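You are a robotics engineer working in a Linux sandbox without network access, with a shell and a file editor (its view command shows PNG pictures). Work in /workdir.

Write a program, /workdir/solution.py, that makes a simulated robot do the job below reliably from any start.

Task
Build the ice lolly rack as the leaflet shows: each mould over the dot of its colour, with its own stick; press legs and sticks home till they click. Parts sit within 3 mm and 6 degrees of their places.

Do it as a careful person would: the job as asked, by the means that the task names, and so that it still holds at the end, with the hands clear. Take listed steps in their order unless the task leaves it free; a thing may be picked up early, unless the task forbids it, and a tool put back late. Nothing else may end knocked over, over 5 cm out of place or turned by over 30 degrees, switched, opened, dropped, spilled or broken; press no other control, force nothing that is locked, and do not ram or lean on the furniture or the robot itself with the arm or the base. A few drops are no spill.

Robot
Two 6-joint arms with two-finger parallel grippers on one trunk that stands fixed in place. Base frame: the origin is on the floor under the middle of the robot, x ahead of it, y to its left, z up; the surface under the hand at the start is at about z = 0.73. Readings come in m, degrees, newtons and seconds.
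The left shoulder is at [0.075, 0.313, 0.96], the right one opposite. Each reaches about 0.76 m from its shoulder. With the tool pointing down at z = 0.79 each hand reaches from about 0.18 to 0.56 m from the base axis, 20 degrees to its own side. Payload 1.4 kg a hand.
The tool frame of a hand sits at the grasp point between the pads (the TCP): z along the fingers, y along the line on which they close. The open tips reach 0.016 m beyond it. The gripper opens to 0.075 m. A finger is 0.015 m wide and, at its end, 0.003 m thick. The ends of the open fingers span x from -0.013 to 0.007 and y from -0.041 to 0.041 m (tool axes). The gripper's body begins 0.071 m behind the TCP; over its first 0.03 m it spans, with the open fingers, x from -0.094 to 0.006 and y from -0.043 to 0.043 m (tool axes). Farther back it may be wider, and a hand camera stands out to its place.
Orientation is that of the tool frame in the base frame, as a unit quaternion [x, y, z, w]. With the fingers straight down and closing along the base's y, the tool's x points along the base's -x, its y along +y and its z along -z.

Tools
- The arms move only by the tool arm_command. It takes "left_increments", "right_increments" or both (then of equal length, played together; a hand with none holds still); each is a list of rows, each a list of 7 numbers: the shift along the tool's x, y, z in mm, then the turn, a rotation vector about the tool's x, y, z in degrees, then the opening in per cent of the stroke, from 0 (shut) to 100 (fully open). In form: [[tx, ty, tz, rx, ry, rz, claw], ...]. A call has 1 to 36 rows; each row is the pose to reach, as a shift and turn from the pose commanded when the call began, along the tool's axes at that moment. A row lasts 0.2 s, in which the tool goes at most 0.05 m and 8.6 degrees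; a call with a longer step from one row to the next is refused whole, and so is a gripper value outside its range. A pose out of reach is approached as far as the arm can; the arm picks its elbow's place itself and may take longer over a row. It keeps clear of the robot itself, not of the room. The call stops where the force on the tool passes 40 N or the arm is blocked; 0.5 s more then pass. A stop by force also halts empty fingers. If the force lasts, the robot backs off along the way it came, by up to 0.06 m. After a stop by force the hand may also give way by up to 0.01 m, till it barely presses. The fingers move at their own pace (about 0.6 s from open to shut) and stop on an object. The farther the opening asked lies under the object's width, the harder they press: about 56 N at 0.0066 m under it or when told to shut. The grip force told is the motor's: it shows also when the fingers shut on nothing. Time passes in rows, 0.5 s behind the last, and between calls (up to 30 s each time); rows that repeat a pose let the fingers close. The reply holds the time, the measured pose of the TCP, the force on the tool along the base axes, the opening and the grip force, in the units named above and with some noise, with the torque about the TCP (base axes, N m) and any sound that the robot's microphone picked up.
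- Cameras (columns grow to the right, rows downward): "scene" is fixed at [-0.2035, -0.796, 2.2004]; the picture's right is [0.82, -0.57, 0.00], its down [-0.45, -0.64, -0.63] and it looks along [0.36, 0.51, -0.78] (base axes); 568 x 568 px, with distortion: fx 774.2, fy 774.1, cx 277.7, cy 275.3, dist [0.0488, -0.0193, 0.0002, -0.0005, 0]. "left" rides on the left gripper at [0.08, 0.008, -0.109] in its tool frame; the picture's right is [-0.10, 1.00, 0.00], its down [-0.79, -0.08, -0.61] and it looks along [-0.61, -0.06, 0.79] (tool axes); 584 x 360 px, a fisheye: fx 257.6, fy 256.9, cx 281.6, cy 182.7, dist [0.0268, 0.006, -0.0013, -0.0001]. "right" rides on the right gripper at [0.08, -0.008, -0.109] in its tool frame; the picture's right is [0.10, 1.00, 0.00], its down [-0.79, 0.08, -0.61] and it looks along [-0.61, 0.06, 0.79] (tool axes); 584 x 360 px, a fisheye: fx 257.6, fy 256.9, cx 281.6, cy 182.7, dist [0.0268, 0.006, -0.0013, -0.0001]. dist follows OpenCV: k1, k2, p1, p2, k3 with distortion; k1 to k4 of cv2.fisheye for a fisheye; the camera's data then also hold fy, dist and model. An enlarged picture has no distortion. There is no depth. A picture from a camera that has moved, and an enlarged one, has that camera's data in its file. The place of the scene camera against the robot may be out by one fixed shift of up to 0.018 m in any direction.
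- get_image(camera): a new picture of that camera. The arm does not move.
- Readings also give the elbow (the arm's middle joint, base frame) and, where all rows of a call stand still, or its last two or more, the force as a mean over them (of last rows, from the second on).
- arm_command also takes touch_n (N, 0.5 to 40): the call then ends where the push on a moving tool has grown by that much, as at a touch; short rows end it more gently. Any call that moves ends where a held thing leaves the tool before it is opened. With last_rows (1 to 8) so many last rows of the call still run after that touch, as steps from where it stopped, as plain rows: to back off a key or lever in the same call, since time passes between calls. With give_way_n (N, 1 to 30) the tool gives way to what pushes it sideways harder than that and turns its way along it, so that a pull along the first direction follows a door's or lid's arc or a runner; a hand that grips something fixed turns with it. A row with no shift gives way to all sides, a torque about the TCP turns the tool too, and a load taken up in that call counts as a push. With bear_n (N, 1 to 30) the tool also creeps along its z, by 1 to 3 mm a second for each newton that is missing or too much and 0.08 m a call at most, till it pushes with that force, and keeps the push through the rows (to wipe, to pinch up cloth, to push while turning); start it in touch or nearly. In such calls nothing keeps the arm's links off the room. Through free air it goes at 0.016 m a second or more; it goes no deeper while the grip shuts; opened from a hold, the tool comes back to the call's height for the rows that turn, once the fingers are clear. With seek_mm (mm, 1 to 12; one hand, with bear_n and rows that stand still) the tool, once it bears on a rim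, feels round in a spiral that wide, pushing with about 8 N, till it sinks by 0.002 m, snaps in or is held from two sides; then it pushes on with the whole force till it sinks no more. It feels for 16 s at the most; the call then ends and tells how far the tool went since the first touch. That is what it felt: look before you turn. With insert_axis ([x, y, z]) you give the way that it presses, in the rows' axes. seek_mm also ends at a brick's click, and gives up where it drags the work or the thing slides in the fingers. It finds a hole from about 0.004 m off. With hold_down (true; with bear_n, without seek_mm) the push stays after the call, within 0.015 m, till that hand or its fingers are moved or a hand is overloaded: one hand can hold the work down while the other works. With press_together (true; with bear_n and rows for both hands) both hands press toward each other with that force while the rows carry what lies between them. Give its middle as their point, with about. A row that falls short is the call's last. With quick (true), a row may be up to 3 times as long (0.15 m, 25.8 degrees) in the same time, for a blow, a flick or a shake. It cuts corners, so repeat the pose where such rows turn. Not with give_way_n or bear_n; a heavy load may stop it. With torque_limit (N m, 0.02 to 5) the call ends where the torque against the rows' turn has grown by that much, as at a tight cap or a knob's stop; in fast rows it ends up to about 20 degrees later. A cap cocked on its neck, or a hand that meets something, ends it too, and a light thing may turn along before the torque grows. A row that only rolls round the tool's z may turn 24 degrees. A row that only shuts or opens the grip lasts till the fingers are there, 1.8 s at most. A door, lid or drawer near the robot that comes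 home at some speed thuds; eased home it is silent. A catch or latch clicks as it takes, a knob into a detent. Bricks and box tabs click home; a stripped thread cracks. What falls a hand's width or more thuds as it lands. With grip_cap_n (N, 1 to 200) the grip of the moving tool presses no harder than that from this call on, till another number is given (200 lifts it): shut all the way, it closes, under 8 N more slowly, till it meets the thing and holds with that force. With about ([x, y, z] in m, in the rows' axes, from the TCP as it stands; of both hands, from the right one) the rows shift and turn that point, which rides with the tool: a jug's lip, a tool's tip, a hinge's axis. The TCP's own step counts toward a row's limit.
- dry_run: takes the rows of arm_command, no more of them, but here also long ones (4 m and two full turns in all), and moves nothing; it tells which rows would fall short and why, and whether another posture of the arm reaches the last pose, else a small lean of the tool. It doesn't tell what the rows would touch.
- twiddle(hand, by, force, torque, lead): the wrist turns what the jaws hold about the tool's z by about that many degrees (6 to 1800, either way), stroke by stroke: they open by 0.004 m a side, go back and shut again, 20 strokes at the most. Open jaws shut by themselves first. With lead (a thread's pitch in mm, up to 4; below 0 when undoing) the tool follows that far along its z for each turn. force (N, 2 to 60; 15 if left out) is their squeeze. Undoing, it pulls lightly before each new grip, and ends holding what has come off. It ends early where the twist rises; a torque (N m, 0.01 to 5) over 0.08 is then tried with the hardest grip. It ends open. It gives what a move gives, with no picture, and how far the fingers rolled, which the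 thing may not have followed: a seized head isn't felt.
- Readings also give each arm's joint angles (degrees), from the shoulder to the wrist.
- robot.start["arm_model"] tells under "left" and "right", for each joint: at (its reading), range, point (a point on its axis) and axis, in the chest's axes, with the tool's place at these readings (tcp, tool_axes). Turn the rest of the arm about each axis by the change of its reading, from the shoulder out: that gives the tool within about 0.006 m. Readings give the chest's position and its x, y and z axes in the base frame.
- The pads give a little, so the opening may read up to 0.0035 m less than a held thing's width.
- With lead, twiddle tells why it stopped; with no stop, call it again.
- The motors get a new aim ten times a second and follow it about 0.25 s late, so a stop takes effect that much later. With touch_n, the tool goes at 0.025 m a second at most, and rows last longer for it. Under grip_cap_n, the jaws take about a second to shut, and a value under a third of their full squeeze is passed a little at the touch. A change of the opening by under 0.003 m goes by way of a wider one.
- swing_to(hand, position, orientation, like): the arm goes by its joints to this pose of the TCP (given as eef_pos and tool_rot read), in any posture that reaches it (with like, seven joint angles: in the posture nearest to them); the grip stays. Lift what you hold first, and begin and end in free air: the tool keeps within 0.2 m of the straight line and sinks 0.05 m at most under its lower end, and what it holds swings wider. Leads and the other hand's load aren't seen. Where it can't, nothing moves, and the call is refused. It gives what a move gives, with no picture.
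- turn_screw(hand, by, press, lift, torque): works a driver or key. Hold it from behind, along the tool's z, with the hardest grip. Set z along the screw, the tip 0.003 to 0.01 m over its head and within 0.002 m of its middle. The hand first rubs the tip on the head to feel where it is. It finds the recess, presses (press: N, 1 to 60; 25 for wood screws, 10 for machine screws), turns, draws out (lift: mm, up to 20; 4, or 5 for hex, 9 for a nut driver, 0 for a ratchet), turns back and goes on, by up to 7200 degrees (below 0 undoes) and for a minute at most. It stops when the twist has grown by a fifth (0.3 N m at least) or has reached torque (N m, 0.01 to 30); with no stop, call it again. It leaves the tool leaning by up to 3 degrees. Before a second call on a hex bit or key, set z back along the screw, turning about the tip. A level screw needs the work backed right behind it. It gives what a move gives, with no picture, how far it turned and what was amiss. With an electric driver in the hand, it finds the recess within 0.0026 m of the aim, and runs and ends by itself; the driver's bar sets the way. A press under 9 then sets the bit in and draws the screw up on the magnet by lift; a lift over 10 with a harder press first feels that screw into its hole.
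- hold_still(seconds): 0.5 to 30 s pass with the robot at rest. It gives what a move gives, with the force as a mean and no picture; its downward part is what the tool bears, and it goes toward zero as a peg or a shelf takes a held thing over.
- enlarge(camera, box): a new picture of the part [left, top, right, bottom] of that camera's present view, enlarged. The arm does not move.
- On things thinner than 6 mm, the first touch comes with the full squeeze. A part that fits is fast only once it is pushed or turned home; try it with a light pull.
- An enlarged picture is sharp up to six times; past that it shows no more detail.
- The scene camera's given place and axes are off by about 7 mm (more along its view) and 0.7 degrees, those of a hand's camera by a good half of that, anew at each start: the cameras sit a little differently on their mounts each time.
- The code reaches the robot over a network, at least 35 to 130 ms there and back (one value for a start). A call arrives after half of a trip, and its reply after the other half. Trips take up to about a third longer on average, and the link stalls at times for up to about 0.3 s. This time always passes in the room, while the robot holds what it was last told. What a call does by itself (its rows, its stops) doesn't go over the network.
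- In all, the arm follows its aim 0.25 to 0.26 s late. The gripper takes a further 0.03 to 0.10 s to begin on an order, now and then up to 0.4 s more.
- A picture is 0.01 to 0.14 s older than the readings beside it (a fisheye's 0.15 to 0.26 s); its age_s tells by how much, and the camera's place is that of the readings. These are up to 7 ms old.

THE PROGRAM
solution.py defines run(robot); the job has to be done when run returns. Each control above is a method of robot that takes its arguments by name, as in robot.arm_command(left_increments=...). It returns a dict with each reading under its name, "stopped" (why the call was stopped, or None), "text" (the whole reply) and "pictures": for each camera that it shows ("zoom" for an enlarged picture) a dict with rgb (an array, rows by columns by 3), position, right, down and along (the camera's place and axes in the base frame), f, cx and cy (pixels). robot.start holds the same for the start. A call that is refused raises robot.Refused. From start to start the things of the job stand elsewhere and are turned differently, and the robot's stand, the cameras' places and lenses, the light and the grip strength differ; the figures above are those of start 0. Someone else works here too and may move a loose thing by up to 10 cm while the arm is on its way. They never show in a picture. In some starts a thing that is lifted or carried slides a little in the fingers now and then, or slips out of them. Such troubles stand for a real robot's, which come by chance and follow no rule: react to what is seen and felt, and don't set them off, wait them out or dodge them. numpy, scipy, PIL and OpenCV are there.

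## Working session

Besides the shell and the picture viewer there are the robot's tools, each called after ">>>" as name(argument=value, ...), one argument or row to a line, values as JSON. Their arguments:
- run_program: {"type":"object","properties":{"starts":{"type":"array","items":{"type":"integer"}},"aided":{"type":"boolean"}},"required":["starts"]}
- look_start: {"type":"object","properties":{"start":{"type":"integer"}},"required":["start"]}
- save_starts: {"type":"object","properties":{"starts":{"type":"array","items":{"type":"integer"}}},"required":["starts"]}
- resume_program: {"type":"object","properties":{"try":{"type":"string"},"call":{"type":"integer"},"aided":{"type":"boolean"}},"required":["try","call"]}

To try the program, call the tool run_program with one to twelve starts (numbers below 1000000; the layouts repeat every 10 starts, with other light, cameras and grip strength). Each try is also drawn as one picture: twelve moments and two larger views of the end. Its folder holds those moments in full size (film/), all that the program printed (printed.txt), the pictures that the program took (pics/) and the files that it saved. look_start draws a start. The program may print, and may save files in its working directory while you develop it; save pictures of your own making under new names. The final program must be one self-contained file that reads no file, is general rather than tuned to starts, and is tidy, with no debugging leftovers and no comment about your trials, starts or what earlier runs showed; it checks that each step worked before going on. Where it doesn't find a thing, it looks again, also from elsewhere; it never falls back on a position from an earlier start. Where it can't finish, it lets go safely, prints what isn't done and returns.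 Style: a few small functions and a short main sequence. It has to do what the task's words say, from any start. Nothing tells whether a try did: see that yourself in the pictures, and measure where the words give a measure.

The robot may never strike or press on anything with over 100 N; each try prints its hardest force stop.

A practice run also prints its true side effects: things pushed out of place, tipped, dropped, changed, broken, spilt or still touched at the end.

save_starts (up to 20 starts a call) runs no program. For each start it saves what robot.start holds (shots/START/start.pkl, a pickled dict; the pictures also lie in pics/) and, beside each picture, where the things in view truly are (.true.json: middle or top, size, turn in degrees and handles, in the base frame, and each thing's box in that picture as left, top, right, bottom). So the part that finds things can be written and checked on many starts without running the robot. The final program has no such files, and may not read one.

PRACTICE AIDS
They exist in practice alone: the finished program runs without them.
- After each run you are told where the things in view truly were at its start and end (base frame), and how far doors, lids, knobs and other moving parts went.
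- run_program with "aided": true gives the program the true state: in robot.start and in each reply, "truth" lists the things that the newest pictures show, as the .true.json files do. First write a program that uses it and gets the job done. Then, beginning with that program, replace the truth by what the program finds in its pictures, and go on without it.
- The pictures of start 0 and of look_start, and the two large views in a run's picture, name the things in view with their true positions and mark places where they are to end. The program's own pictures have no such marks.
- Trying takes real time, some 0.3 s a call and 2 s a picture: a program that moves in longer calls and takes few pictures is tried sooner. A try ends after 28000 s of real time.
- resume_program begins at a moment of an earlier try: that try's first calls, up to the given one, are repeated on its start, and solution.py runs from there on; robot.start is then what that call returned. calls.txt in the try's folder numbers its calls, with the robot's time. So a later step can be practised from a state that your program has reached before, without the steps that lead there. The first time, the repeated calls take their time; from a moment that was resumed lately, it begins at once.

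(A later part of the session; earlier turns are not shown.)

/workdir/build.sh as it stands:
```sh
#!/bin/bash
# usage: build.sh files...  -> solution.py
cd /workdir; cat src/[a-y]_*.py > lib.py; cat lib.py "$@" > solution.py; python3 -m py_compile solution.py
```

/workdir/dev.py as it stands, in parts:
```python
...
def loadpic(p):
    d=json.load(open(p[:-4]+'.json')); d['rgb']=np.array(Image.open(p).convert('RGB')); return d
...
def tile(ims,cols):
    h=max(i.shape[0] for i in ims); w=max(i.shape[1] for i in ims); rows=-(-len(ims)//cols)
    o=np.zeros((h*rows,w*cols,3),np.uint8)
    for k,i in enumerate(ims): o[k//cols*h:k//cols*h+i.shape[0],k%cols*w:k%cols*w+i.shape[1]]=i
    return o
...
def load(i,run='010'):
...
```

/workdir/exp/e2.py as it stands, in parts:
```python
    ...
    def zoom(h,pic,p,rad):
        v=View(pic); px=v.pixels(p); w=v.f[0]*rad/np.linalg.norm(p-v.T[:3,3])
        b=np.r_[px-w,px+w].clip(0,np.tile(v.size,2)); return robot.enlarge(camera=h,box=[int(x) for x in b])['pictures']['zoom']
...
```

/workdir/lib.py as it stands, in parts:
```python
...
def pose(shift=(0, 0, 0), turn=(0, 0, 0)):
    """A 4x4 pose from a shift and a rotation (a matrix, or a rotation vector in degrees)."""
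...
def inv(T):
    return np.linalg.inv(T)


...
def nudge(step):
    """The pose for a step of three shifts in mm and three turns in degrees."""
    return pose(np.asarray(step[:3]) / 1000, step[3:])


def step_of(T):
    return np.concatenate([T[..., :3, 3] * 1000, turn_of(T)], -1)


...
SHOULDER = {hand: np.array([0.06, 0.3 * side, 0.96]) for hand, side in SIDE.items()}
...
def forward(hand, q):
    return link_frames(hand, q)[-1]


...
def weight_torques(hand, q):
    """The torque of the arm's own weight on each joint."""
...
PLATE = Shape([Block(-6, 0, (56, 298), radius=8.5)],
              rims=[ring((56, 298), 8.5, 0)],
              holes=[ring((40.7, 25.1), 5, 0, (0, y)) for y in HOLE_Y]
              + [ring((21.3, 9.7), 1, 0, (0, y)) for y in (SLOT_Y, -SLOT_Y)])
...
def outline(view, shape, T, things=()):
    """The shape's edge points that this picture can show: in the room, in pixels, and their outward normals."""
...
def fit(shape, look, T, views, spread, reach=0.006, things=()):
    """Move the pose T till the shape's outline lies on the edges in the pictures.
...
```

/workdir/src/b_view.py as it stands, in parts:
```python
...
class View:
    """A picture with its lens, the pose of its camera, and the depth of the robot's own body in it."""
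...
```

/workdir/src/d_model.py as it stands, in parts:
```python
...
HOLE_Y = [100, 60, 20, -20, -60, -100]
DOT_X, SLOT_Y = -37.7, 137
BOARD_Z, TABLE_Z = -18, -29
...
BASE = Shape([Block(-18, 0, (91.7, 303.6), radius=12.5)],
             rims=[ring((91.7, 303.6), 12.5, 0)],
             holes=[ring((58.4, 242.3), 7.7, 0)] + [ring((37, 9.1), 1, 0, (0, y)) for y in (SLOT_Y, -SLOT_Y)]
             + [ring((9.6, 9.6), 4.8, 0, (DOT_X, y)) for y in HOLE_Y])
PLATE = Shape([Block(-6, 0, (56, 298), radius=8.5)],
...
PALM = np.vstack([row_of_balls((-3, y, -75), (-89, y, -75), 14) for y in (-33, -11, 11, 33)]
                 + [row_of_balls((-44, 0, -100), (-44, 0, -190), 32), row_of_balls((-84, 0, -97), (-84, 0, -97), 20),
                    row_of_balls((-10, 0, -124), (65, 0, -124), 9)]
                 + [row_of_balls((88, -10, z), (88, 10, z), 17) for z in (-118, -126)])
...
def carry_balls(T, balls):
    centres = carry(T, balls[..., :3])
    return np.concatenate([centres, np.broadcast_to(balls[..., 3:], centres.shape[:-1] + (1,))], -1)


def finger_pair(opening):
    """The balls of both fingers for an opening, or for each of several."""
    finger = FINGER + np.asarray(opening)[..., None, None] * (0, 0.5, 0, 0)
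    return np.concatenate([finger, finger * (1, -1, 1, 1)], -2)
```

View /workdir/v/a.png

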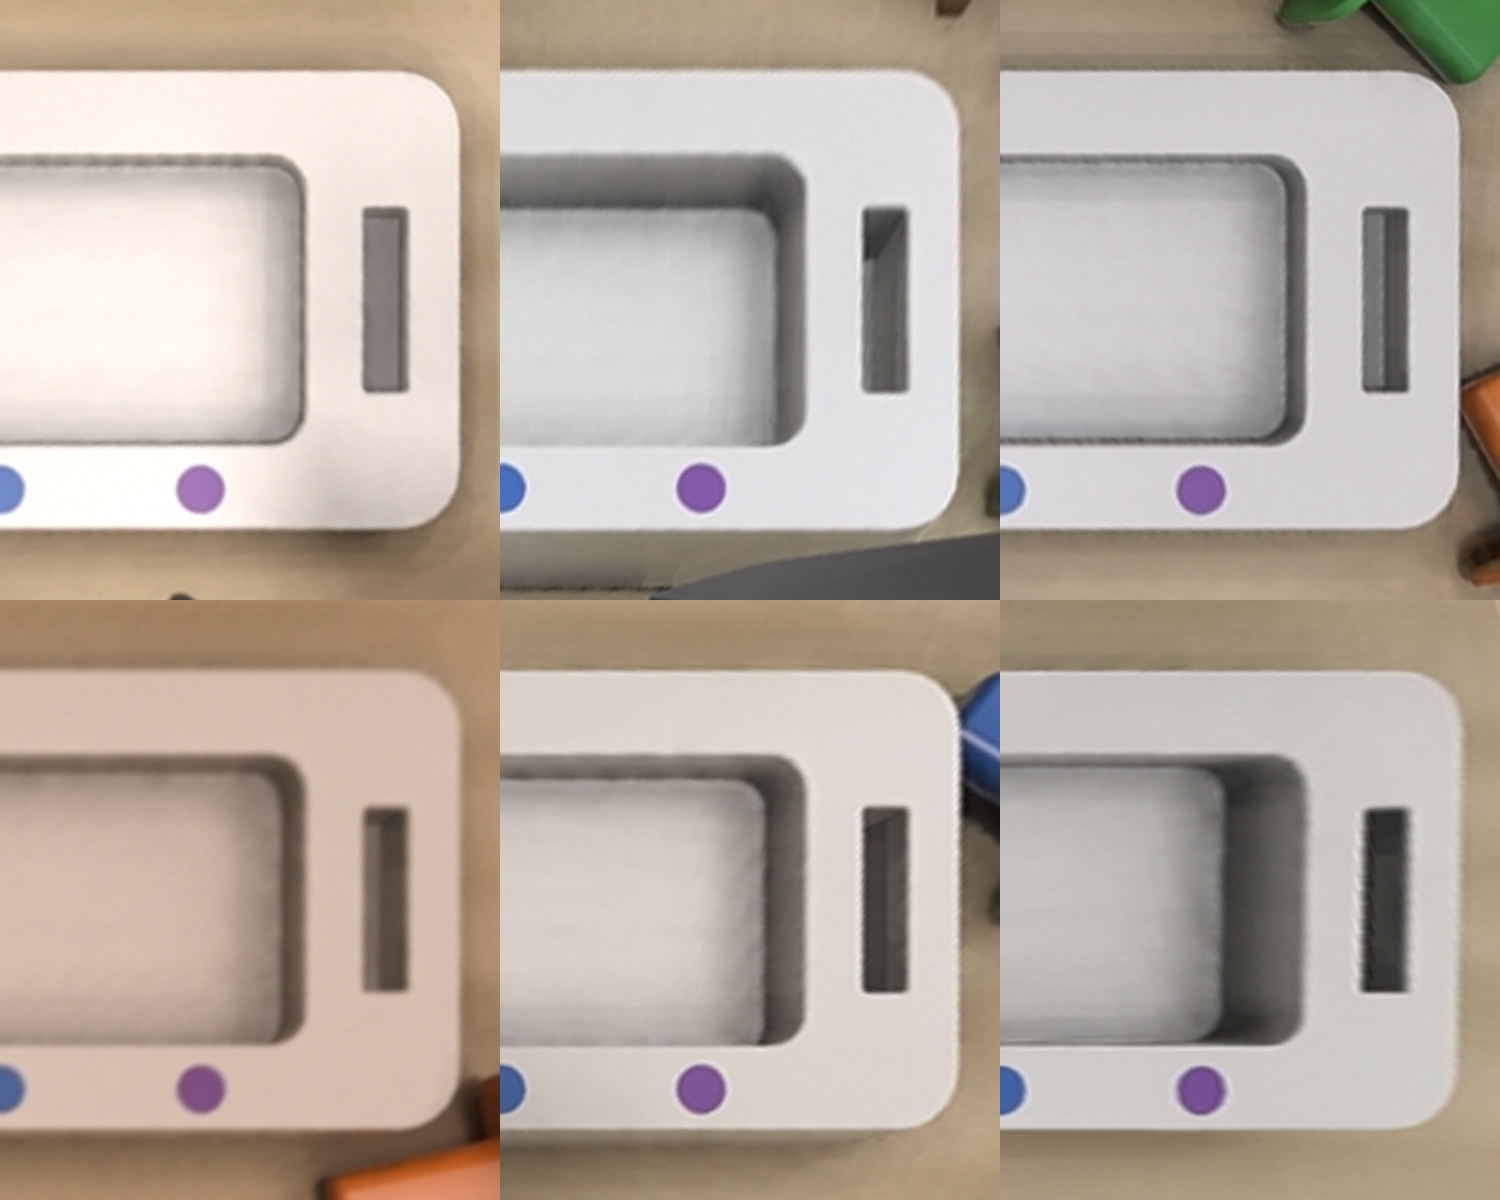

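```bash
cd /workdir; sed -i 's/DOT_X, SLOT_Y = -37.7, 137/DOT_X, SLOT_Y = -37.9, 137/; s/ring((9.6, 9.6), 4.8, 0, (DOT_X, y))/ring((9.6, 9.6), 4.8, 0.5, (DOT_X, y))/' src/d_model.py; ./build.sh exp/none.py
cat > t5.py <<'E'
from dev import *
D=[]
for i in range(10):
    room=load(i); Zs=sorted(glob.glob(f'runs/010_start1{i}/pics/*zoom.png'))
    if len(Zs)!=24: continue
    S=[]
    for k,arm in enumerate(room.arms):
        rows=[]
        for j,(p,(r,seen,w)) in enumerate(zip(Zs[12*k:12*k+11],arm.sightings)):
            if (i,k,j) in ((3,1,5),(4,1,2),(4,1,4)): continue
            v=View(loadpic(p),seen,carry_balls(seen@inv(arm.mount@nudge(arm.errors[18:])),np.vstack([finger_pair(.075),PALM])),arm.white)
            T,s,I=fit(BASE,'white',pose(),[v],[25,25,25,6,6,6],.002); rows.append((r,inv(T)@seen,w))
        S.append((arm.hand,arm.mount,*map(np.array,zip(*rows))))
    D.append((room.origin,S))
pickle.dump(D,open('v/sight.pkl','wb'))
E
python3 t5.py
cat > t6.py <<'E'
from dev import *
D=pickle.load(open('v/sight.pkl','rb'))
def trial(name,srob,ssh,sc=(.01,.02,.02,.1,.15,.3),show=False):
    O=[];R=[];cost=0;XS=[]
    sig=np.r_[srob,np.tile(np.r_[2,2,2,3,3,3,sc,ssh,[4]*3,[.4]*3],2)]
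    for origin,S in D:
        def offs(x):
            x=x*sig; o=[]
            for k,(h,mount,read,seen,w) in enumerate(S):
                e=x[6+24*k:30+24*k]; sh=pose(SHOULDER[h])
                q=read+e[:6]+(e[6:12]+[0,.045,.025,.35,.7,.7])*weight_torques(h,read)
                o.append(step_of(pose(-origin)@pose((0,0,.96))@nudge(x[:6])@pose((0,0,-.96))@sh@nudge(e[12:18])@inv(sh)@forward(h,q)@mount@nudge(e[18:])@inv(seen)))
            return np.vstack(o)
        W=np.vstack([s[4] for s in S])
        s=least_squares(lambda x:np.r_[(W@offs(x)[...,None]).ravel(),x],np.zeros(54)); O.append(offs(s.x)); cost+=2*s.cost; XS.append(s.x*sig)
    XS=np.array(XS); print(name,'cost %.0f'%cost,np.vstack(O).std(0)); print('  robot',XS[:,:6].mean(0),XS[:,:6].std(0))
    for k in (0,1): e=XS[:,6+24*k:30+24*k]; print('  mean',e.mean(0)[:18],'\n  std ',e.std(0)[:18])
z=[1e-4]*6
trial('free',z,[10,10,10,1,1,1]); trial('level',[3,3,3,1e-4,1e-4,.3],z); trial('tilt',[10,10,10,1,1,1],z)
E
python3 t6.py
```

```text
free cost 1960 [0.51 0.6  0.34 0.07 0.11 0.1 ]
  robot [ 0. -0.  0. -0. -0. -0.] [0. 0. 0. 0. 0. 0.]
  mean [ 0.13 -0.14  0.39 -0.23 -0.03 -0.52  0.    0.   -0.   -0.03 -0.06  0.08  0.01 -0.49  1.86  0.21 -0.75  0.03] 
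  std  [0.38 0.25 0.38 1.85 1.54 1.05 0.   0.01 0.   0.07 0.07 0.1  7.76 2.03 1.47 0.16 0.28 0.09]
  mean [ 0.15 -0.04  0.14  0.35  0.34  0.05  0.   -0.   -0.    0.01 -0.04  0.05  1.85 -0.77 -0.16 -0.06 -0.81  0.04] 
  std  [0.29 0.36 0.44 2.61 1.51 3.93 0.   0.01 0.01 0.11 0.1  0.08 9.97 3.8  2.93 0.12 0.31 0.07]
level cost 3740 [0.55 0.63 0.49 0.2  0.21 0.13]
  robot [-0.64 -0.91  4.5   0.   -0.    0.1 ] [5.76 2.7  2.11 0.   0.   1.12]
  mean [ 0.34 -0.24  0.2  -0.3  -0.2  -0.13  0.   -0.01  0.    0.04 -0.27  0.02 -0.   -0.    0.    0.   -0.   -0.  ] 
  std  [1.32 0.78 0.59 1.82 1.54 0.94 0.   0.03 0.01 0.11 0.19 0.09 0.   0.   0.   0.   0.   0.  ]
  mean [-0.17  0.04  0.06  0.05  0.46 -0.33 -0.   -0.03 -0.    0.02 -0.29 -0.05  0.    0.   -0.   -0.   -0.   -0.  ] 
  std  [1.27 0.42 0.49 2.54 1.5  3.75 0.   0.01 0.01 0.13 0.21 0.09 0.   0.   0.   0.   0.   0.  ]
tilt cost 2208 [0.53 0.61 0.36 0.09 0.18 0.1 ]
  robot [ 1.03 -0.73 -0.84  0.08 -0.91  0.11] [5.91 2.46 2.07 0.12 0.1  1.2 ]
  mean [ 0.04 -0.07  0.36 -0.13 -0.03 -0.53  0.    0.01 -0.   -0.03 -0.01  0.08 -0.    0.    0.    0.    0.   -0.  ] 
  std  [1.35 0.76 0.51 1.81 1.52 0.9  0.   0.03 0.   0.08 0.16 0.1  0.   0.   0.   0.   0.   0.  ]
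  mean [ 0.04  0.13  0.13  0.35  0.35  0.02  0.   -0.01 -0.    0.01  0.05  0.07  0.   -0.   -0.   -0.   -0.   -0.  ] 
  std  [1.41 0.43 0.47 2.58 1.49 3.77 0.   0.02 0.01 0.12 0.13 0.11 0.   0.   0.   0.   0.   0.  ]
```

```bash
cd /workdir; cat > t5.py <<'E'
from dev import *
for i in (0,2,5,6,7):
    room=load(i); Zs=sorted(glob.glob(f'runs/010_start1{i}/pics/*zoom.png')); O=[]
    for k,arm in enumerate(room.arms):
        for j,(p,(r,seen,w)) in enumerate(zip(Zs[12*k:12*k+11],arm.sightings)):
            v=View(loadpic(p),seen,carry_balls(seen@inv(arm.mount@nudge(arm.errors[18:])),np.vstack([finger_pair(.075),PALM])),arm.white)
            T,s,I=fit(BASE,'white',pose(),[v],[25,25,25,6,6,6],.002); v.T=inv(T)@seen
            if len(outline(v,PLATE,pose((-.125,0,0)))[0])>400:
                T,s,I=fit(PLATE,'white',pose((-.125,0,0)),[v],[25,25,25,6,6,6],.005)
                if s>.85: O.append(step_of(T))
    print(i,len(O),np.mean(O,0),np.std(O,0))
E
python3 t5.py
```

```text
0 14 [-124.85   -0.04    0.78    0.1    -0.13    0.02] [0.13 0.2  0.35 0.18 0.35 0.04]
2 12 [-124.9    -0.1     0.51    0.18   -0.19    0.03] [0.19 0.11 0.35 0.19 0.46 0.06]
5 10 [-124.83   -0.06    0.68    0.1    -0.12    0.05] [0.08 0.09 0.36 0.18 0.21 0.04]
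6 11 [-124.83   -0.12    0.77    0.07    0.19    0.03] [0.13 0.15 0.46 0.17 0.46 0.03]
7 12 [-124.86   -0.06    0.88    0.16    0.18    0.01] [0.13 0.12 0.47 0.1  0.51 0.04]
```

```bash
cd /workdir && ls && ls src exp old runs && wc -l src/*.py dev.py && cat build.sh && cat src/a_geom.py src/b_view.py src/c_shape.py
```

```text
__pycache__
build.sh
dev.py
exp
lib.py
mont.py
old
pics
runs
shots
solution.py
src
start0
t1.py
t2.py
t3.py
t4.py
t5.py
t6.py
v
exp:
devlog.py
e1.py
e2.py
e3.py
none.py

old:
cal1.py
cal2.py
cal3.py
devcal.py
lib1.py
shapefit.py
src1
t1.py
t2.py
t3.py
t4.py
t5.py
t6.py
t7.py

runs:
002_start1
003_start1
004_start6
005_start9
006_start10
007_start10
008_start10
008_start11
009_start10
009_start11
010_start10
010_start11
010_start12
010_start13
010_start14
010_start15
010_start16
010_start17
010_start18
010_start19

src:
a_geom.py
b_view.py
c_shape.py
d_model.py
e_fit.py
f_arm.py
g_room.py
  153 src/a_geom.py
   80 src/b_view.py
  145 src/c_shape.py
   73 src/d_model.py
  122 src/e_fit.py
  207 src/f_arm.py
   90 src/g_room.py
   57 dev.py
  927 total
#!/bin/bash
# usage: build.sh files...  -> solution.py
cd /workdir; cat src/[a-y]_*.py > lib.py; cat lib.py "$@" > solution.py; python3 -m py_compile solution.py
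import cv2
import numpy as np
from scipy.optimize import least_squares
from scipy.spatial.distance import cdist
from scipy.spatial.transform import Rotation

# ---------------------------------------------------------------- poses

X, Y, Z = np.eye(3)


def length(v):
    return np.linalg.norm(v, axis=-1)


def unit(v):
    return v / np.maximum(length(v), 1e-12)[..., None]


def pose(shift=(0, 0, 0), turn=(0, 0, 0)):
    """A 4x4 pose from a shift and a rotation (a matrix, or a rotation vector in degrees)."""
    T = np.eye(4)
    turn = np.asarray(turn, float)
    T[:3, :3] = turn if turn.ndim == 2 else cv2.Rodrigues(np.radians(turn))[0]
    T[:3, 3] = shift
    return T


def inv(T):
    return np.linalg.inv(T)


def carry(T, points):
    """The points moved by the pose T, or by each of a stack of poses."""
    points = np.asarray(points, float)
    if T.ndim == 2:
        return points @ T[:3, :3].T + T[:3, 3]
    return points @ np.swapaxes(T[..., :3, :3], -1, -2) + T[..., None, :3, 3]


def turn_of(T):
    """The rotation vector of a pose, in degrees."""
    return Rotation.from_matrix(T[..., :3, :3]).as_rotvec(degrees=True)


def nudge(step):
    """The pose for a step of three shifts in mm and three turns in degrees."""
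    return pose(np.asarray(step[:3]) / 1000, step[3:])


def step_of(T):
    return np.concatenate([T[..., :3, 3] * 1000, turn_of(T)], -1)


def shifted(T, by):
    """The pose T shifted along the room's axes."""
    move = np.zeros(np.shape(by)[:-1] + (4, 4))
    move[..., :3, 3] = by
    return T + move


def gap(A, B):
    """Distance and angle between two poses."""
    D = inv(A) @ B
    return length(D[..., :3, 3]), length(turn_of(D))


def line(A, B, step=0.01, degrees=3):
    """Poses along the straight way from A to B, without A."""
    far, angle = gap(A, B)
    count = int(max(far / step, angle / degrees)) + 1
    return np.array([A @ nudge(step_of(inv(A) @ B) * (k + 1) / count) for k in range(count)])


def spin(axis, degrees):
    """Poses that turn about the x, y or z axis (0, 1, 2)."""
    a = np.radians(np.asarray(degrees, float))
    T = np.broadcast_to(np.eye(4), a.shape + (4, 4)).copy()
    i, j = (axis + 1) % 3, (axis + 2) % 3
    T[..., i, i] = T[..., j, j] = np.cos(a)
    T[..., j, i] = np.sin(a)
    T[..., i, j] = -np.sin(a)
    return T


# ---------------------------------------------------------------- the arms

SIDE = {"left": 1, "right": -1}
SHOULDER = {hand: np.array([0.06, 0.3 * side, 0.96]) for hand, side in SIDE.items()}
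JOINT_MIN = np.array([-148, -88, 2, -88, -88, -118.0])
JOINT_MAX = np.array([148, 118, 175, 88, 88, 118.0])
UPPER_ARM, FOREARM, WRIST = 0.264, np.array([0.245, 0, 0.06]), 0.074
WRIST_TO_TCP = np.array([0.044, 0, 0.1663])
LINK_WEIGHTS = [(0, (0, 0, 0)), (1.4, (0, 0, 0.13)), (1.0, (0.12, 0, 0.05)), (0.45, (0.02, 0, -0.05)),
                (0.35, (0, 0, -0.02)), (0.8, (0.01, 0, 0.08))]
POINTING_DOWN = np.diag([-1.0, 1, -1, 1])


def joints_of(hand, reply):
    """The six joint angles, with the same signs for both arms."""
    a, s = reply[hand + "_joint angles"], -SIDE[hand]
    return np.array([s * a[0], a[1], a[3], a[4], s * (a[5] - 90), s * a[6]])


def link_frames(hand, q):
    """The frames of the six joints and of the tool."""
    q = np.asarray(q, float)
    f1 = pose(SHOULDER[hand]) @ spin(2, q[..., 0])
    f2 = f1 @ pose((0.02, 0, 0)) @ spin(1, q[..., 1])
    f3 = f2 @ pose((0, 0, UPPER_ARM)) @ spin(1, q[..., 2] - 90)
    f4 = f3 @ pose(FOREARM) @ spin(1, q[..., 3] - 90)
    f5 = f4 @ pose((0, 0, -WRIST)) @ spin(0, -q[..., 4])
    f6 = f5 @ POINTING_DOWN @ spin(2, q[..., 5])
    return f1, f2, f3, f4, f5, f6, f6 @ pose(WRIST_TO_TCP)


def forward(hand, q):
    return link_frames(hand, q)[-1]


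def inverse(hand, T, offsets=np.zeros(6)):
    """The joint angles for tool poses, and the degrees they keep from their ends (under 0: no reach)."""
    w = T[..., :3, 3] - T[..., :3, :3] @ WRIST_TO_TCP - SHOULDER[hand]
    q1 = np.degrees(np.arctan2(w[..., 1], w[..., 0]))
    M = spin(2, -q1) @ T
    q5 = -np.degrees(np.arcsin(np.clip(M[..., 1, 2], -1, 1)))
    pitch = np.arctan2(-M[..., 0, 2], -M[..., 2, 2])
    N = POINTING_DOWN @ spin(0, q5) @ spin(1, -np.degrees(pitch)) @ M
    q6 = np.degrees(np.arctan2(N[..., 1, 0], N[..., 0, 0]))
    r = np.hypot(w[..., 0], w[..., 1]) - 0.02 + WRIST * np.sin(pitch)
    h = w[..., 2] + WRIST * np.cos(pitch)
    fore = np.linalg.norm(FOREARM)
    c = (r * r + h * h - UPPER_ARM ** 2 - fore ** 2) / (2 * UPPER_ARM * fore)
    bend = np.arccos(np.clip(c, -1, 1))
    q2 = np.degrees(np.arctan2(r, h) - np.arctan2(fore * np.sin(bend), UPPER_ARM + fore * np.cos(bend)))
    q3 = np.degrees(bend + np.arctan2(FOREARM[2], FOREARM[0]))
    q4 = (np.degrees(pitch) - q2 - q3) % 360 - 180
    q = np.stack([q1, q2, q3, q4, q5, q6], -1)
    spare = np.minimum(q - offsets - JOINT_MIN, JOINT_MAX - q + offsets).min(-1)
    return q, np.where(c < 1, np.minimum(spare, np.degrees(bend) - offsets[2] - 8), -10 - 100 * (c - 1))


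def tool_of(hand, reply):
    return pose(reply[hand + "_eef_pos"], Rotation.from_quat(reply[hand + "_tool_rot"]).as_matrix())


def weight_torques(hand, q):
    """The torque of the arm's own weight on each joint."""
    frames, torques, mass, moment = link_frames(hand, q), [], 0, 0
    for F, axis, (kg, middle) in list(zip(frames, (Z, Y, Y, Y, -X, Z), LINK_WEIGHTS))[::-1]:
        mass, moment = mass + kg, moment + kg * (F[..., :3, :3] @ middle + F[..., :3, 3])
        torques.append((np.cross(moment - mass * F[..., :3, 3], -9.81 * Z) * (F[..., :3, :3] @ axis)).sum(-1))
    return np.stack(torques[::-1], -1)


# ---------------------------------------------------------------- pictures

OCTAGON = spin(2, np.arange(0, 360, 45))[:, :2, 0]


def camera_of(picture):
    u, _, vt = np.linalg.svd(np.array([picture[k] for k in ("right", "down", "along")]).T)
    return pose(picture["position"], u @ vt)


def sample(image, pixels):
    pixels = pixels.astype(np.float32)
    return cv2.remap(image, pixels[..., 0], pixels[..., 1], cv2.INTER_LINEAR, borderMode=cv2.BORDER_REPLICATE)


class View:
    """A picture with its lens, the pose of its camera, and the depth of the robot's own body in it."""

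    def __init__(self, picture, T, balls=(), white=230):
        self.rgb, self.T, self.white, self.maps = picture["rgb"], T, white, {}
        self.size = np.array(self.rgb.shape[1::-1])
        self.f = np.array([picture["f"], picture.get("fy", picture["f"])])
        self.centre = np.array([picture["cx"], picture["cy"]])
        self.dist = picture["dist"] if picture.get("model") == "fisheye" else None
        self.smooth = cv2.GaussianBlur(self.rgb.astype(np.float32), (0, 0), 0.8)
        self.depth = np.full(self.rgb.shape[:2], 9, np.float32)
        balls = carry_balls(inv(T), np.reshape(balls, (-1, 4)))
        for ball in balls[np.argsort(-length(balls[:, :3]))]:
            across = unit(np.cross(ball[:3], (1, 0.01, 0)))
            rim = ball[:3] + (1.3 * ball[3] + 0.001) * OCTAGON @ [across, np.cross(unit(ball[:3]), across)]
            if rim[:, 2].min() > 0.015:
                cv2.fillConvexPoly(self.depth, np.rint(self.lens(rim)).astype(np.int32), float(length(ball[:3])))

    def lens(self, p):
        """Pixels of points given in the camera's frame."""
        if self.dist is None:
            return p[..., :2] / np.maximum(p[..., 2:], 1e-4) * self.f + self.centre
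        k, r = self.dist, np.maximum(np.hypot(p[..., 0], p[..., 1]), 1e-9)
        t = np.minimum(np.arctan2(r, p[..., 2]), 1.7)
        s = t * t
        return p[..., :2] * (t * (1 + s * (k[0] + s * (k[1] + s * (k[2] + s * k[3])))) / r)[..., None] * self.f + self.centre

    def pixels(self, points):
        return self.lens(carry(inv(self.T), points))

    def shows(self, points, pixels):
        """Which points lie in the picture and not behind the robot."""
        held = pixels.clip(4, self.size - 5)
        column, row = np.moveaxis(held.astype(int), -1, 0)
        return (held == pixels).all(-1) & (length(points - self.T[:3, 3]) < self.depth[row, column])

    def likeness(self, look):
        """How much each pixel looks like that colour or material, from 0 to 1."""
        if look not in self.maps:
            self.maps[look] = likeness(self.smooth / self.white, look).astype(np.float32)
        return self.maps[look]


def ramp(value, low, high):
    return ((value - low) / (high - low)).clip(0, 1)


def likeness(rgb, look):
    if look == "white":
        return rgb.min(2).clip(0, 1)
    hue, saturation, value = cv2.split(cv2.cvtColor(rgb, cv2.COLOR_RGB2HSV))
    if look == "dark":
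        return ramp(value, 0.6, 0.35) * ramp(saturation, 0.35, 0.2)
    if look == "grey":
        return ramp(rgb[..., 2] / (rgb[..., 0] + 1e-3), 0.8, 0.96) * ramp(saturation, 0.28, 0.18) * ramp(value, 0.05, 0.12)
    middle, width, dull, vivid = COLOURS[look]
    off = np.abs((hue - middle + 180) % 360 - 180)
    return ramp(off, 1.5 * width, width) * ramp(saturation, dull, vivid) * ramp(value, 0.03, 0.08)


# Hue, its tolerance, and the saturations from which on a pixel begins to count and counts in full.
COLOURS = {"red": (0, 7, 0.35, 0.55), "orange": (19, 6.5, 0.55, 0.7), "yellow": (48, 10, 0.4, 0.55),
           "green": (116, 16, 0.22, 0.38), "blue": (222, 10, 0.35, 0.5), "purple": (276, 16, 0.25, 0.42)}


# ---------------------------------------------------------------- shapes (sizes in mm, frames in m)

BEVELS = unit(np.array([(x, y, z) for x in (-1, 0, 1) for y in (-1, 0, 1) for z in (-1, 0, 1) if x or y or z], float))


def ring(size, radius, z, at=(0, 0), like=None):
    """Points round a level rectangle with round corners, and their outward directions."""
    counts = [int(np.clip((s - 2 * radius) / (2.0 if s < 100 else 4.0), 2, 80)) for s in like or size]
    points, outward = [], []
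    for k in range(4):
        out, along = np.rint(spin(2, 90 * k)[:3, :2].T)
        reach, half, n = size[k % 2] / 2, size[1 - k % 2] / 2 - radius, counts[1 - k % 2]
        for s in (np.arange(n) + 0.5) / n * 2 - 1:
            points.append(out * reach + along * half * s)
            outward.append(out)
        for a in np.radians([0, 22.5, 45, 67.5, 90]):
            outward.append(out * np.cos(a) + along * np.sin(a))
            points.append(out * (reach - radius) + along * half + outward[-1] * radius)
    return (np.array(points) + (*at, z)) / 1000, np.array(outward)


class Block:
    """A convex solid between two level rectangles with round corners."""

    def __init__(self, z0, z1, size, top=None, radius=0.5, at=(0, 0)):
        self.low, self.out = ring(size, radius, z0, at)
        self.high = ring(top or size, radius, z1, at, like=size)[0]
        self.along = np.cross(Z, self.out)
        self.side = unit(np.cross(self.along, self.high - self.low))
        self.corners = np.vstack([self.low, self.high])
        self.normals = np.unique(np.vstack([self.side, BEVELS]).round(4), axis=0)
        self.offsets = (self.corners @ self.normals.T).max(0)
        self.box = np.array([(x, y, z) for x in (0, 1) for y in (0, 1) for z in (0, 1)]) \
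            * np.ptp(self.corners, axis=0) + self.corners.min(0)

    def distance(self, points):
        return (points @ self.normals.T - self.offsets).max(-1)

    def crossed(self, eye, points, grow=0.0, beyond=1.0):
        """Which of the lines from the eye to the points (or so many times as far) pass through the solid."""
        start = (self.offsets + grow - self.normals @ eye)[:, None]
        rate = self.normals @ (points - eye).T
        t = start / np.where(np.abs(rate) < 1e-12, 1e-12, rate)
        return np.where(rate < 0, t, 0).max(0) < np.minimum(np.where(rate >= 0, t, beyond).min(0), beyond)

    def edges(self, eye):
        """Points on the outline seen from the eye, with the outline's direction and its outward side."""
        facing = ((eye - self.low) * self.side).sum(1) > 0
        found = []
        for rim, up in ((self.high, Z), (self.low, -Z)):
            pick = facing != ((eye - rim[0]) @ up > 0)
            found.append((rim[pick], self.along[pick], self.side[pick] + up))
        count = int((self.high[0, 2] - self.low[0, 2]) / 0.002)
        share = (np.arange(count) + 0.5)[:, None] / max(1, count)
        for i in np.flatnonzero(facing != np.roll(facing, 1)):
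            rise = self.high[i] - self.low[i]
            found.append((self.low[i] + share * rise, share * 0 + unit(rise), share * 0 + self.side[i] + self.side[i - 1]))
        return [np.vstack(column) for column in zip(*found)]

    def skin(self):
        """Points on the solid's sides, with their outward directions."""
        count = int((self.high[0, 2] - self.low[0, 2]) / 0.007) + 2
        return np.linspace(self.low, self.high, count).reshape(-1, 3), np.tile(self.out, (count, 1))


def box(x, y, z):
    return Block(*z, (x[1] - x[0], y[1] - y[0]), at=(np.mean(x), np.mean(y)))


def thinned(points, spacing):
    """The indices of one point in each cell of a grid."""
    return np.unique(np.rint(points / spacing), axis=0, return_index=True)[1]


class Shape:
    """A thing made of solids. If it has rims, those of its top face are what is looked for in pictures."""

    def __init__(self, solids, rims=(), holes=()):
        self.solids = solids
        self.corners = np.vstack([s.corners for s in solids])
        self.middle = (self.corners.min(0) + self.corners.max(0)) / 2
        self.radius = length(self.corners - self.middle).max()
        self.rim = [np.vstack(column) for column in zip(*(list(rims) + [(p, -n) for p, n in holes]))]

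    def distance(self, points):
        return np.min([solid.distance(points) for solid in self.solids], 0)

    def skin(self, spacing):
        points, out = (np.vstack(column) for column in zip(*(solid.skin() for solid in self.solids)))
        keep = thinned(points, spacing)
        return points[keep], out[keep]

    def edges(self, eye):
        if self.rim:
            points, out = self.rim
            keep = eye[2] - points[:, 2] > 0.12 * length(eye - points)
            return points[keep], np.cross(Z, out[keep]), out[keep]
        found = []
        for solid in self.solids:
            points, along, out = solid.edges(eye)
            free = np.ones(len(points), bool)
            for other in self.solids:
                if other is not solid:
                    free &= ~other.crossed(eye, points, 0.0003, 9)
            found.append((points[free], along[free], out[free]))
        return [np.vstack(column) for column in zip(*found)]


def solids_near(things, low, high):
    """The solids of the things, a list of (pose, shape), that reach into a box; each with its own box."""
    for T, shape in things:
        for solid in shape.solids:
            corners = carry(T, solid.box)
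            if (corners.min(0) < high).all() and (corners.max(0) > low).all():
                yield inv(T), solid, corners.min(0), corners.max(0)


def clearance(balls, things, others=(), most=0.03):
    """How far each set of balls (x, y, z, radius) keeps from the things and from other balls, up to the most."""
    flat = balls.reshape(-1, 4)
    centre, reach = flat[:, :3], flat[:, 3:] + most
    lows, highs, free = (centre - reach).T.copy(), (centre + reach).T.copy(), np.full(len(flat), most)

    def within(low, high):
        return np.flatnonzero(((highs > low[:, None]) & (lows < high[:, None])).all(0))

    for back, solid, low, high in solids_near(things, lows.min(1), highs.max(1)):
        i = within(low, high)
        free[i] = np.minimum(free[i], solid.distance(carry(back, centre[i])) - flat[i, 3])
    for k in range(0, len(others), 25):
        group = others[k:k + 25]
        i = within((group[:, :3] - group[:, 3:]).min(0), (group[:, :3] + group[:, 3:]).max(0))
        free[i] = np.minimum(free[i], (cdist(centre[i], group[:, :3]) - group[:, 3]).min(1) - flat[i, 3])
    return free.reshape(balls.shape[:-1]).min(-1)


def hidden(things, eye, points, grow=0.0015):
    """Which points lie behind one of the things."""
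    behind = np.zeros(len(points), bool)
    span = np.vstack([points, eye])
    for back, solid, _, _ in solids_near(things, span.min(0), span.max(0)):
        behind |= solid.crossed(carry(back, eye), carry(back, points), grow)
    return behind
```

```bash
cd /workdir && cat src/d_model.py src/e_fit.py
```

```text
# ---------------------------------------------------------------- the parts, the furniture and the robot's body

HOLE_Y = [100, 60, 20, -20, -60, -100]
DOT_X, SLOT_Y = -37.9, 137
BOARD_Z, TABLE_Z = -18, -29

# The room's frame lies in the middle of the rack base's top face, with x across it and the dots on the side of -x.
BASE = Shape([Block(-18, 0, (91.7, 303.6), radius=12.5)],
             rims=[ring((91.7, 303.6), 12.5, 0)],
             holes=[ring((58.4, 242.3), 7.7, 0)] + [ring((37, 9.1), 1, 0, (0, y)) for y in (SLOT_Y, -SLOT_Y)]
             + [ring((9.6, 9.6), 4.8, 0.5, (DOT_X, y)) for y in HOLE_Y])
PLATE = Shape([Block(-6, 0, (56, 298), radius=8.5)],
              rims=[ring((56, 298), 8.5, 0)],
              holes=[ring((40.7, 25.1), 5, 0, (0, y)) for y in HOLE_Y]
              + [ring((21.3, 9.7), 1, 0, (0, y)) for y in (SLOT_Y, -SLOT_Y)])
PAN = Shape([Block(0, 23, (56, 240), radius=7)])
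LEG = Shape([Block(-14, 0, (36, 8)), Block(0, 72, (56, 8)), Block(72, 82, (20, 8))])
MOULD = Shape([Block(-65, -63, (32, 16), (34, 18), radius=6), Block(-63, 0, (34, 18), (40, 23.6), radius=6.5),
               Block(0, 2.4, (48, 30), radius=7), Block(2.4, 15, (39.8, 23.9), radius=6)])
STICK = Shape([Block(-58, -5.8, (11.9, 2.6), radius=0.8), Block(-5.8, 0, (33, 17), radius=4),
               Block(0, 2.8, (46, 28), radius=7), Block(2.8, 36.3, (20, 9.6), radius=4),
               Block(36.3, 37.8, (20, 9.6), (18, 7.6), radius=3.5)])


def wooden_rack(x, side):
    posts = [box(x, sorted(side * np.array(y)), (-18, 47)) for y in ((164, 170), (421, 427))]
    rails = [box(edge, sorted((side * 164, side * 427)), (38, 47)) for edge in ((x[0], x[0] + 8), (x[1] - 8, x[1]))]
    return posts + rails


GROUND = [(pose(), Shape([box((-230, 900), (-790, 900), (-80, TABLE_Z)), box((-190, 152), (-432, 432), (-40, BOARD_Z))]))]
FURNITURE = [(pose(), Shape(wooden_rack((77, 123), -1) + wooden_rack((74, 126), 1))),
             (pose(), Shape([box((-177, 210), (480, 730), (-29, 25)), box((-150, 190), (510, 700), (25, 50)),
                             box((380, 700), (-350, 350), (-29, 70)), box((200, 380), (-210, 210), (-29, 30))])),
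             (pose((0.155, 0, -0.029), (0, 30, 0)), Shape([box((0, 20), (-212, 212), (0, 315))]))]
STAND = Shape([box((-200, 160), (-420, 420), (810, 870)), box((-60, 60), (-60, 60), (870, 1700))])


def row_of_balls(a, b, radius):
    count = int(length(np.subtract(a, b)) / (1.5 * radius) + 1.8)
    return np.c_[np.linspace(a, b, count), np.full(count, radius)] / 1000


def finger_balls():
    """The finger on the side of +y, with the grip shut."""
    rows = []
    for z in (14.4, 11.5, 8, 4, -1, -7, -14, -22, -31, -41, -52):
        r = np.interp(z, (-50, -10, 16), (12.5, 4.5, 1.5))
        back = np.interp(z, (-50, -38, -22, 16), (-97, -56, -37, -3))
        rows.append(row_of_balls((7 - r, r, z), (back + r, r, z), r))
    return np.vstack(rows)


FINGER = finger_balls()
PALM = np.vstack([row_of_balls((-3, y, -75), (-89, y, -75), 14) for y in (-33, -11, 11, 33)]
                 + [row_of_balls((-44, 0, -100), (-44, 0, -190), 32), row_of_balls((-84, 0, -97), (-84, 0, -97), 20),
                    row_of_balls((-10, 0, -124), (65, 0, -124), 9)]
                 + [row_of_balls((88, -10, z), (88, 10, z), 17) for z in (-118, -126)])
LINK_BALLS = {1: row_of_balls((0, 0, 110), (0, 0, 264), 50), 2: row_of_balls((0, 0, 55), (245, 0, 60), 48),
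              4: row_of_balls((-10, 0, 0), (80, 0, 0), 37)}


def carry_balls(T, balls):
    centres = carry(T, balls[..., :3])
    return np.concatenate([centres, np.broadcast_to(balls[..., 3:], centres.shape[:-1] + (1,))], -1)


def finger_pair(opening):
    """The balls of both fingers for an opening, or for each of several."""
    finger = FINGER + np.asarray(opening)[..., None, None] * (0, 0.5, 0, 0)
    return np.concatenate([finger, finger * (1, -1, 1, 1)], -2)


# ---------------------------------------------------------------- fitting shapes to pictures

def outline(view, shape, T, things=()):
    """The shape's edge points that this picture can show: in the room, in pixels, and their outward normals."""
    eye = view.T[:3, 3]
    points, along, out = shape.edges(carry(inv(T), eye))
    points = carry(T, points)
    keep = view.shows(points, view.pixels(points))
    keep[keep] = ~hidden(things, eye, points[keep])
    points, along, out = points[keep], along[keep] @ T[:3, :3].T, out[keep] @ T[:3, :3].T
    pixels = view.pixels(points)
    normal = unit(view.pixels(points + 1e-4 * along) - pixels)[:, ::-1] * (1, -1)
    normal *= np.sign(((view.pixels(points + 1e-4 * out) - pixels) * normal).sum(1, keepdims=True))
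    return points, pixels, normal


def nearest_edges(view, look, pixels, normal, reach):
    """How far along each normal the picture has an edge with that look on its inner side, and if it has one."""
    steps = np.arange(-reach - 2, reach + 3)
    line = pixels[:, None] + steps[:, None] * normal[:, None]
    rgb, like = sample(view.smooth, line), sample(view.likeness(look), line)
    slope = np.linalg.norm(rgb[:, 3:-1] - rgb[:, 1:-3], axis=2)
    drop = (like[:, :-4] - like[:, 4:]).clip(0)
    score = np.sqrt(slope) * drop * np.exp(-0.7 * (steps[2:-2] / reach) ** 2)
    peak = (slope[:, 1:-1] >= slope[:, :-2]) & (slope[:, 1:-1] > slope[:, 2:])
    k, i = np.argmax(score[:, 1:-1] * peak, 1) + 1, np.arange(len(pixels))
    before, top, after = slope[i, k - 1], slope[i, k], slope[i, k + 1]
    offset = k - reach + 0.5 * (after - before) / np.maximum(2 * top - before - after, 1e-3)
    return offset, peak[i, k - 1] & (top > 5) & (drop[i, k] > 0.08)


def fit(shape, look, T, views, spread, reach=0.006, things=()):
    """Move the pose T till the shape's outline lies on the edges in the pictures.

    spread is how far it may be off: mm and degrees along and about its own axes, or an information matrix.
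    Returns the pose, the share of the outline that was found, and the information matrix of the pictures.
    """
    prior = np.diag(1 / np.square(spread, dtype=float)) if np.ndim(spread) == 1 else spread
    start, nudges = T, np.array([nudge(e) for e in 0.01 * np.eye(6)])
    for width in (reach, reach, reach / 2, reach / 2, reach / 4, reach / 4, 0, 0):
        rows, seen, met = [], 0, 0
        for view in views:
            points, pixels, normal = outline(view, shape, T, things)
            if len(points) < 10:
                continue
            scale = view.f[0] / np.linalg.norm(points.mean(0) - view.T[:3, 3])
            span = int(np.clip(max(width, 0.0008) * scale, 3, 60))
            offset, found = nearest_edges(view, look, pixels, normal, span)
            moved = carry(T @ nudges @ inv(T), points)
            slope = ((view.pixels(moved) - pixels) * normal).sum(2).T / 0.01
            rows.append(np.c_[slope, offset, np.full(len(offset), max(span / 4, 0.6))][found])
            seen += len(points)
            met += (found & (np.abs(offset) < max(1.0, 0.0005 * scale))).sum()
        if not rows or sum(map(len, rows)) < 10:
            return start, 0.0, np.zeros((6, 6))
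        J, miss, noise = np.split(np.vstack(rows), [6, 7], axis=1)
        drift, step = step_of(inv(start) @ T), np.zeros(6)
        for _ in range(5):
            weight = 0.15 / (noise ** 2 + (miss - J @ step[:, None]) ** 2)
            information = J.T @ (J * weight)
            step = np.linalg.solve(information + prior, (J * weight * miss).sum(0) - prior @ drift)
        T = T @ nudge(step)
    return T, met / seen, information


def evidence(look, views, grid):
    """How much each point of a grid has that look, on average over the pictures that show it."""
    flat = grid.reshape(grid.shape[0], -1, 3)
    total, count = 0, 0.2
    for view in views:
        pixels = view.pixels(flat)
        shown = view.shows(flat, pixels)
        total, count = total + shown * sample(view.likeness(look), pixels), count + shown
    return (total / count).reshape(grid.shape[:3])


def guesses(shape, look, views, turns, low, high, count, things=()):
    """The poses, with the shape's origin in a box and one of the turns, that suit the pictures best."""
    if shape.rim:
        points, out = (column[thinned(shape.rim[0], 0.014)] for column in shape.rim)
    else:
        points, out = shape.skin(shape.radius / 5)
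    halo = points + 0.006 * out
    probes = np.vstack([points - 0.003 * out, halo if shape.rim else halo[shape.distance(halo) > 0.004]])
    weights = np.where(np.arange(len(probes)) < len(points), 1 / len(points), -0.7 / (len(probes) - len(points)))
    cell = 0.005
    offsets = np.rint(carry(turns, probes) / cell).astype(int)
    before, after = offsets.min((0, 1)).clip(None, 0), offsets.max((0, 1)).clip(0)
    spots = np.stack(np.meshgrid(*(np.arange(n + 1) for n in np.rint(np.subtract(high, low) / cell).astype(int)),
                                 indexing="ij"), -1).reshape(-1, 3)
    grid = np.stack(np.meshgrid(*(np.arange(a, b + 1) for a, b in zip(before, spots[-1] + after)), indexing="ij"), -1)
    volume = evidence(look, views, grid * cell + low).astype(np.float32)
    stride = np.array(volume.strides) // volume.itemsize
    volume, index = volume.ravel(), (spots - before) @ stride
    core = np.mean([volume[index + step] for step in offsets[0, length(probes) < length(probes).min() + 0.01] @ stride], 0)
    keep = np.argsort(-core)[:40000]
    keep = keep[clearance(np.c_[spots[keep] * cell + low, 0 * keep][:, None], things, most=0.001) > -0.003]
    keep = keep[:int(6e7 / offsets[..., 0].size)]
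    spots, index = spots[keep], index[keep]
    scores = np.array([weights @ volume[index + steps[:, None]] for steps in offsets @ stride])
    best = np.unravel_index(np.argsort(-scores.ravel())[:3000], scores.shape)
    poses, found = shifted(turns[best[0]], spots[best[1]] * cell + low), []
    poses = poses[clearance(carry_balls(poses, np.c_[points, 0 * points[:, 0]]), things, most=0.001) > -0.009]
    while len(poses) and len(found) < count:
        found.append(poses[0])
        marks = carry(poses, shape.solids[0].box)
        apart = [length(marks[:, order] - marks[0]).max(1) for order in (range(8), (6, 7, 4, 5, 2, 3, 0, 1))]
        poses = poses[np.minimum(*apart) > 0.014]
    return found


def best_fit(shape, look, starts, views, spread, things=(), reaches=(0.008,), enough=0.9):
    """The best of the fits from several first guesses."""
    best = (None, 0.0, None)
    for T in starts:
        for reach in reaches:
            best = max(best, fit(shape, look, T, views, spread, reach, things), key=lambda found: found[1])
            if best[1] > enough:
                return best
    return best
```

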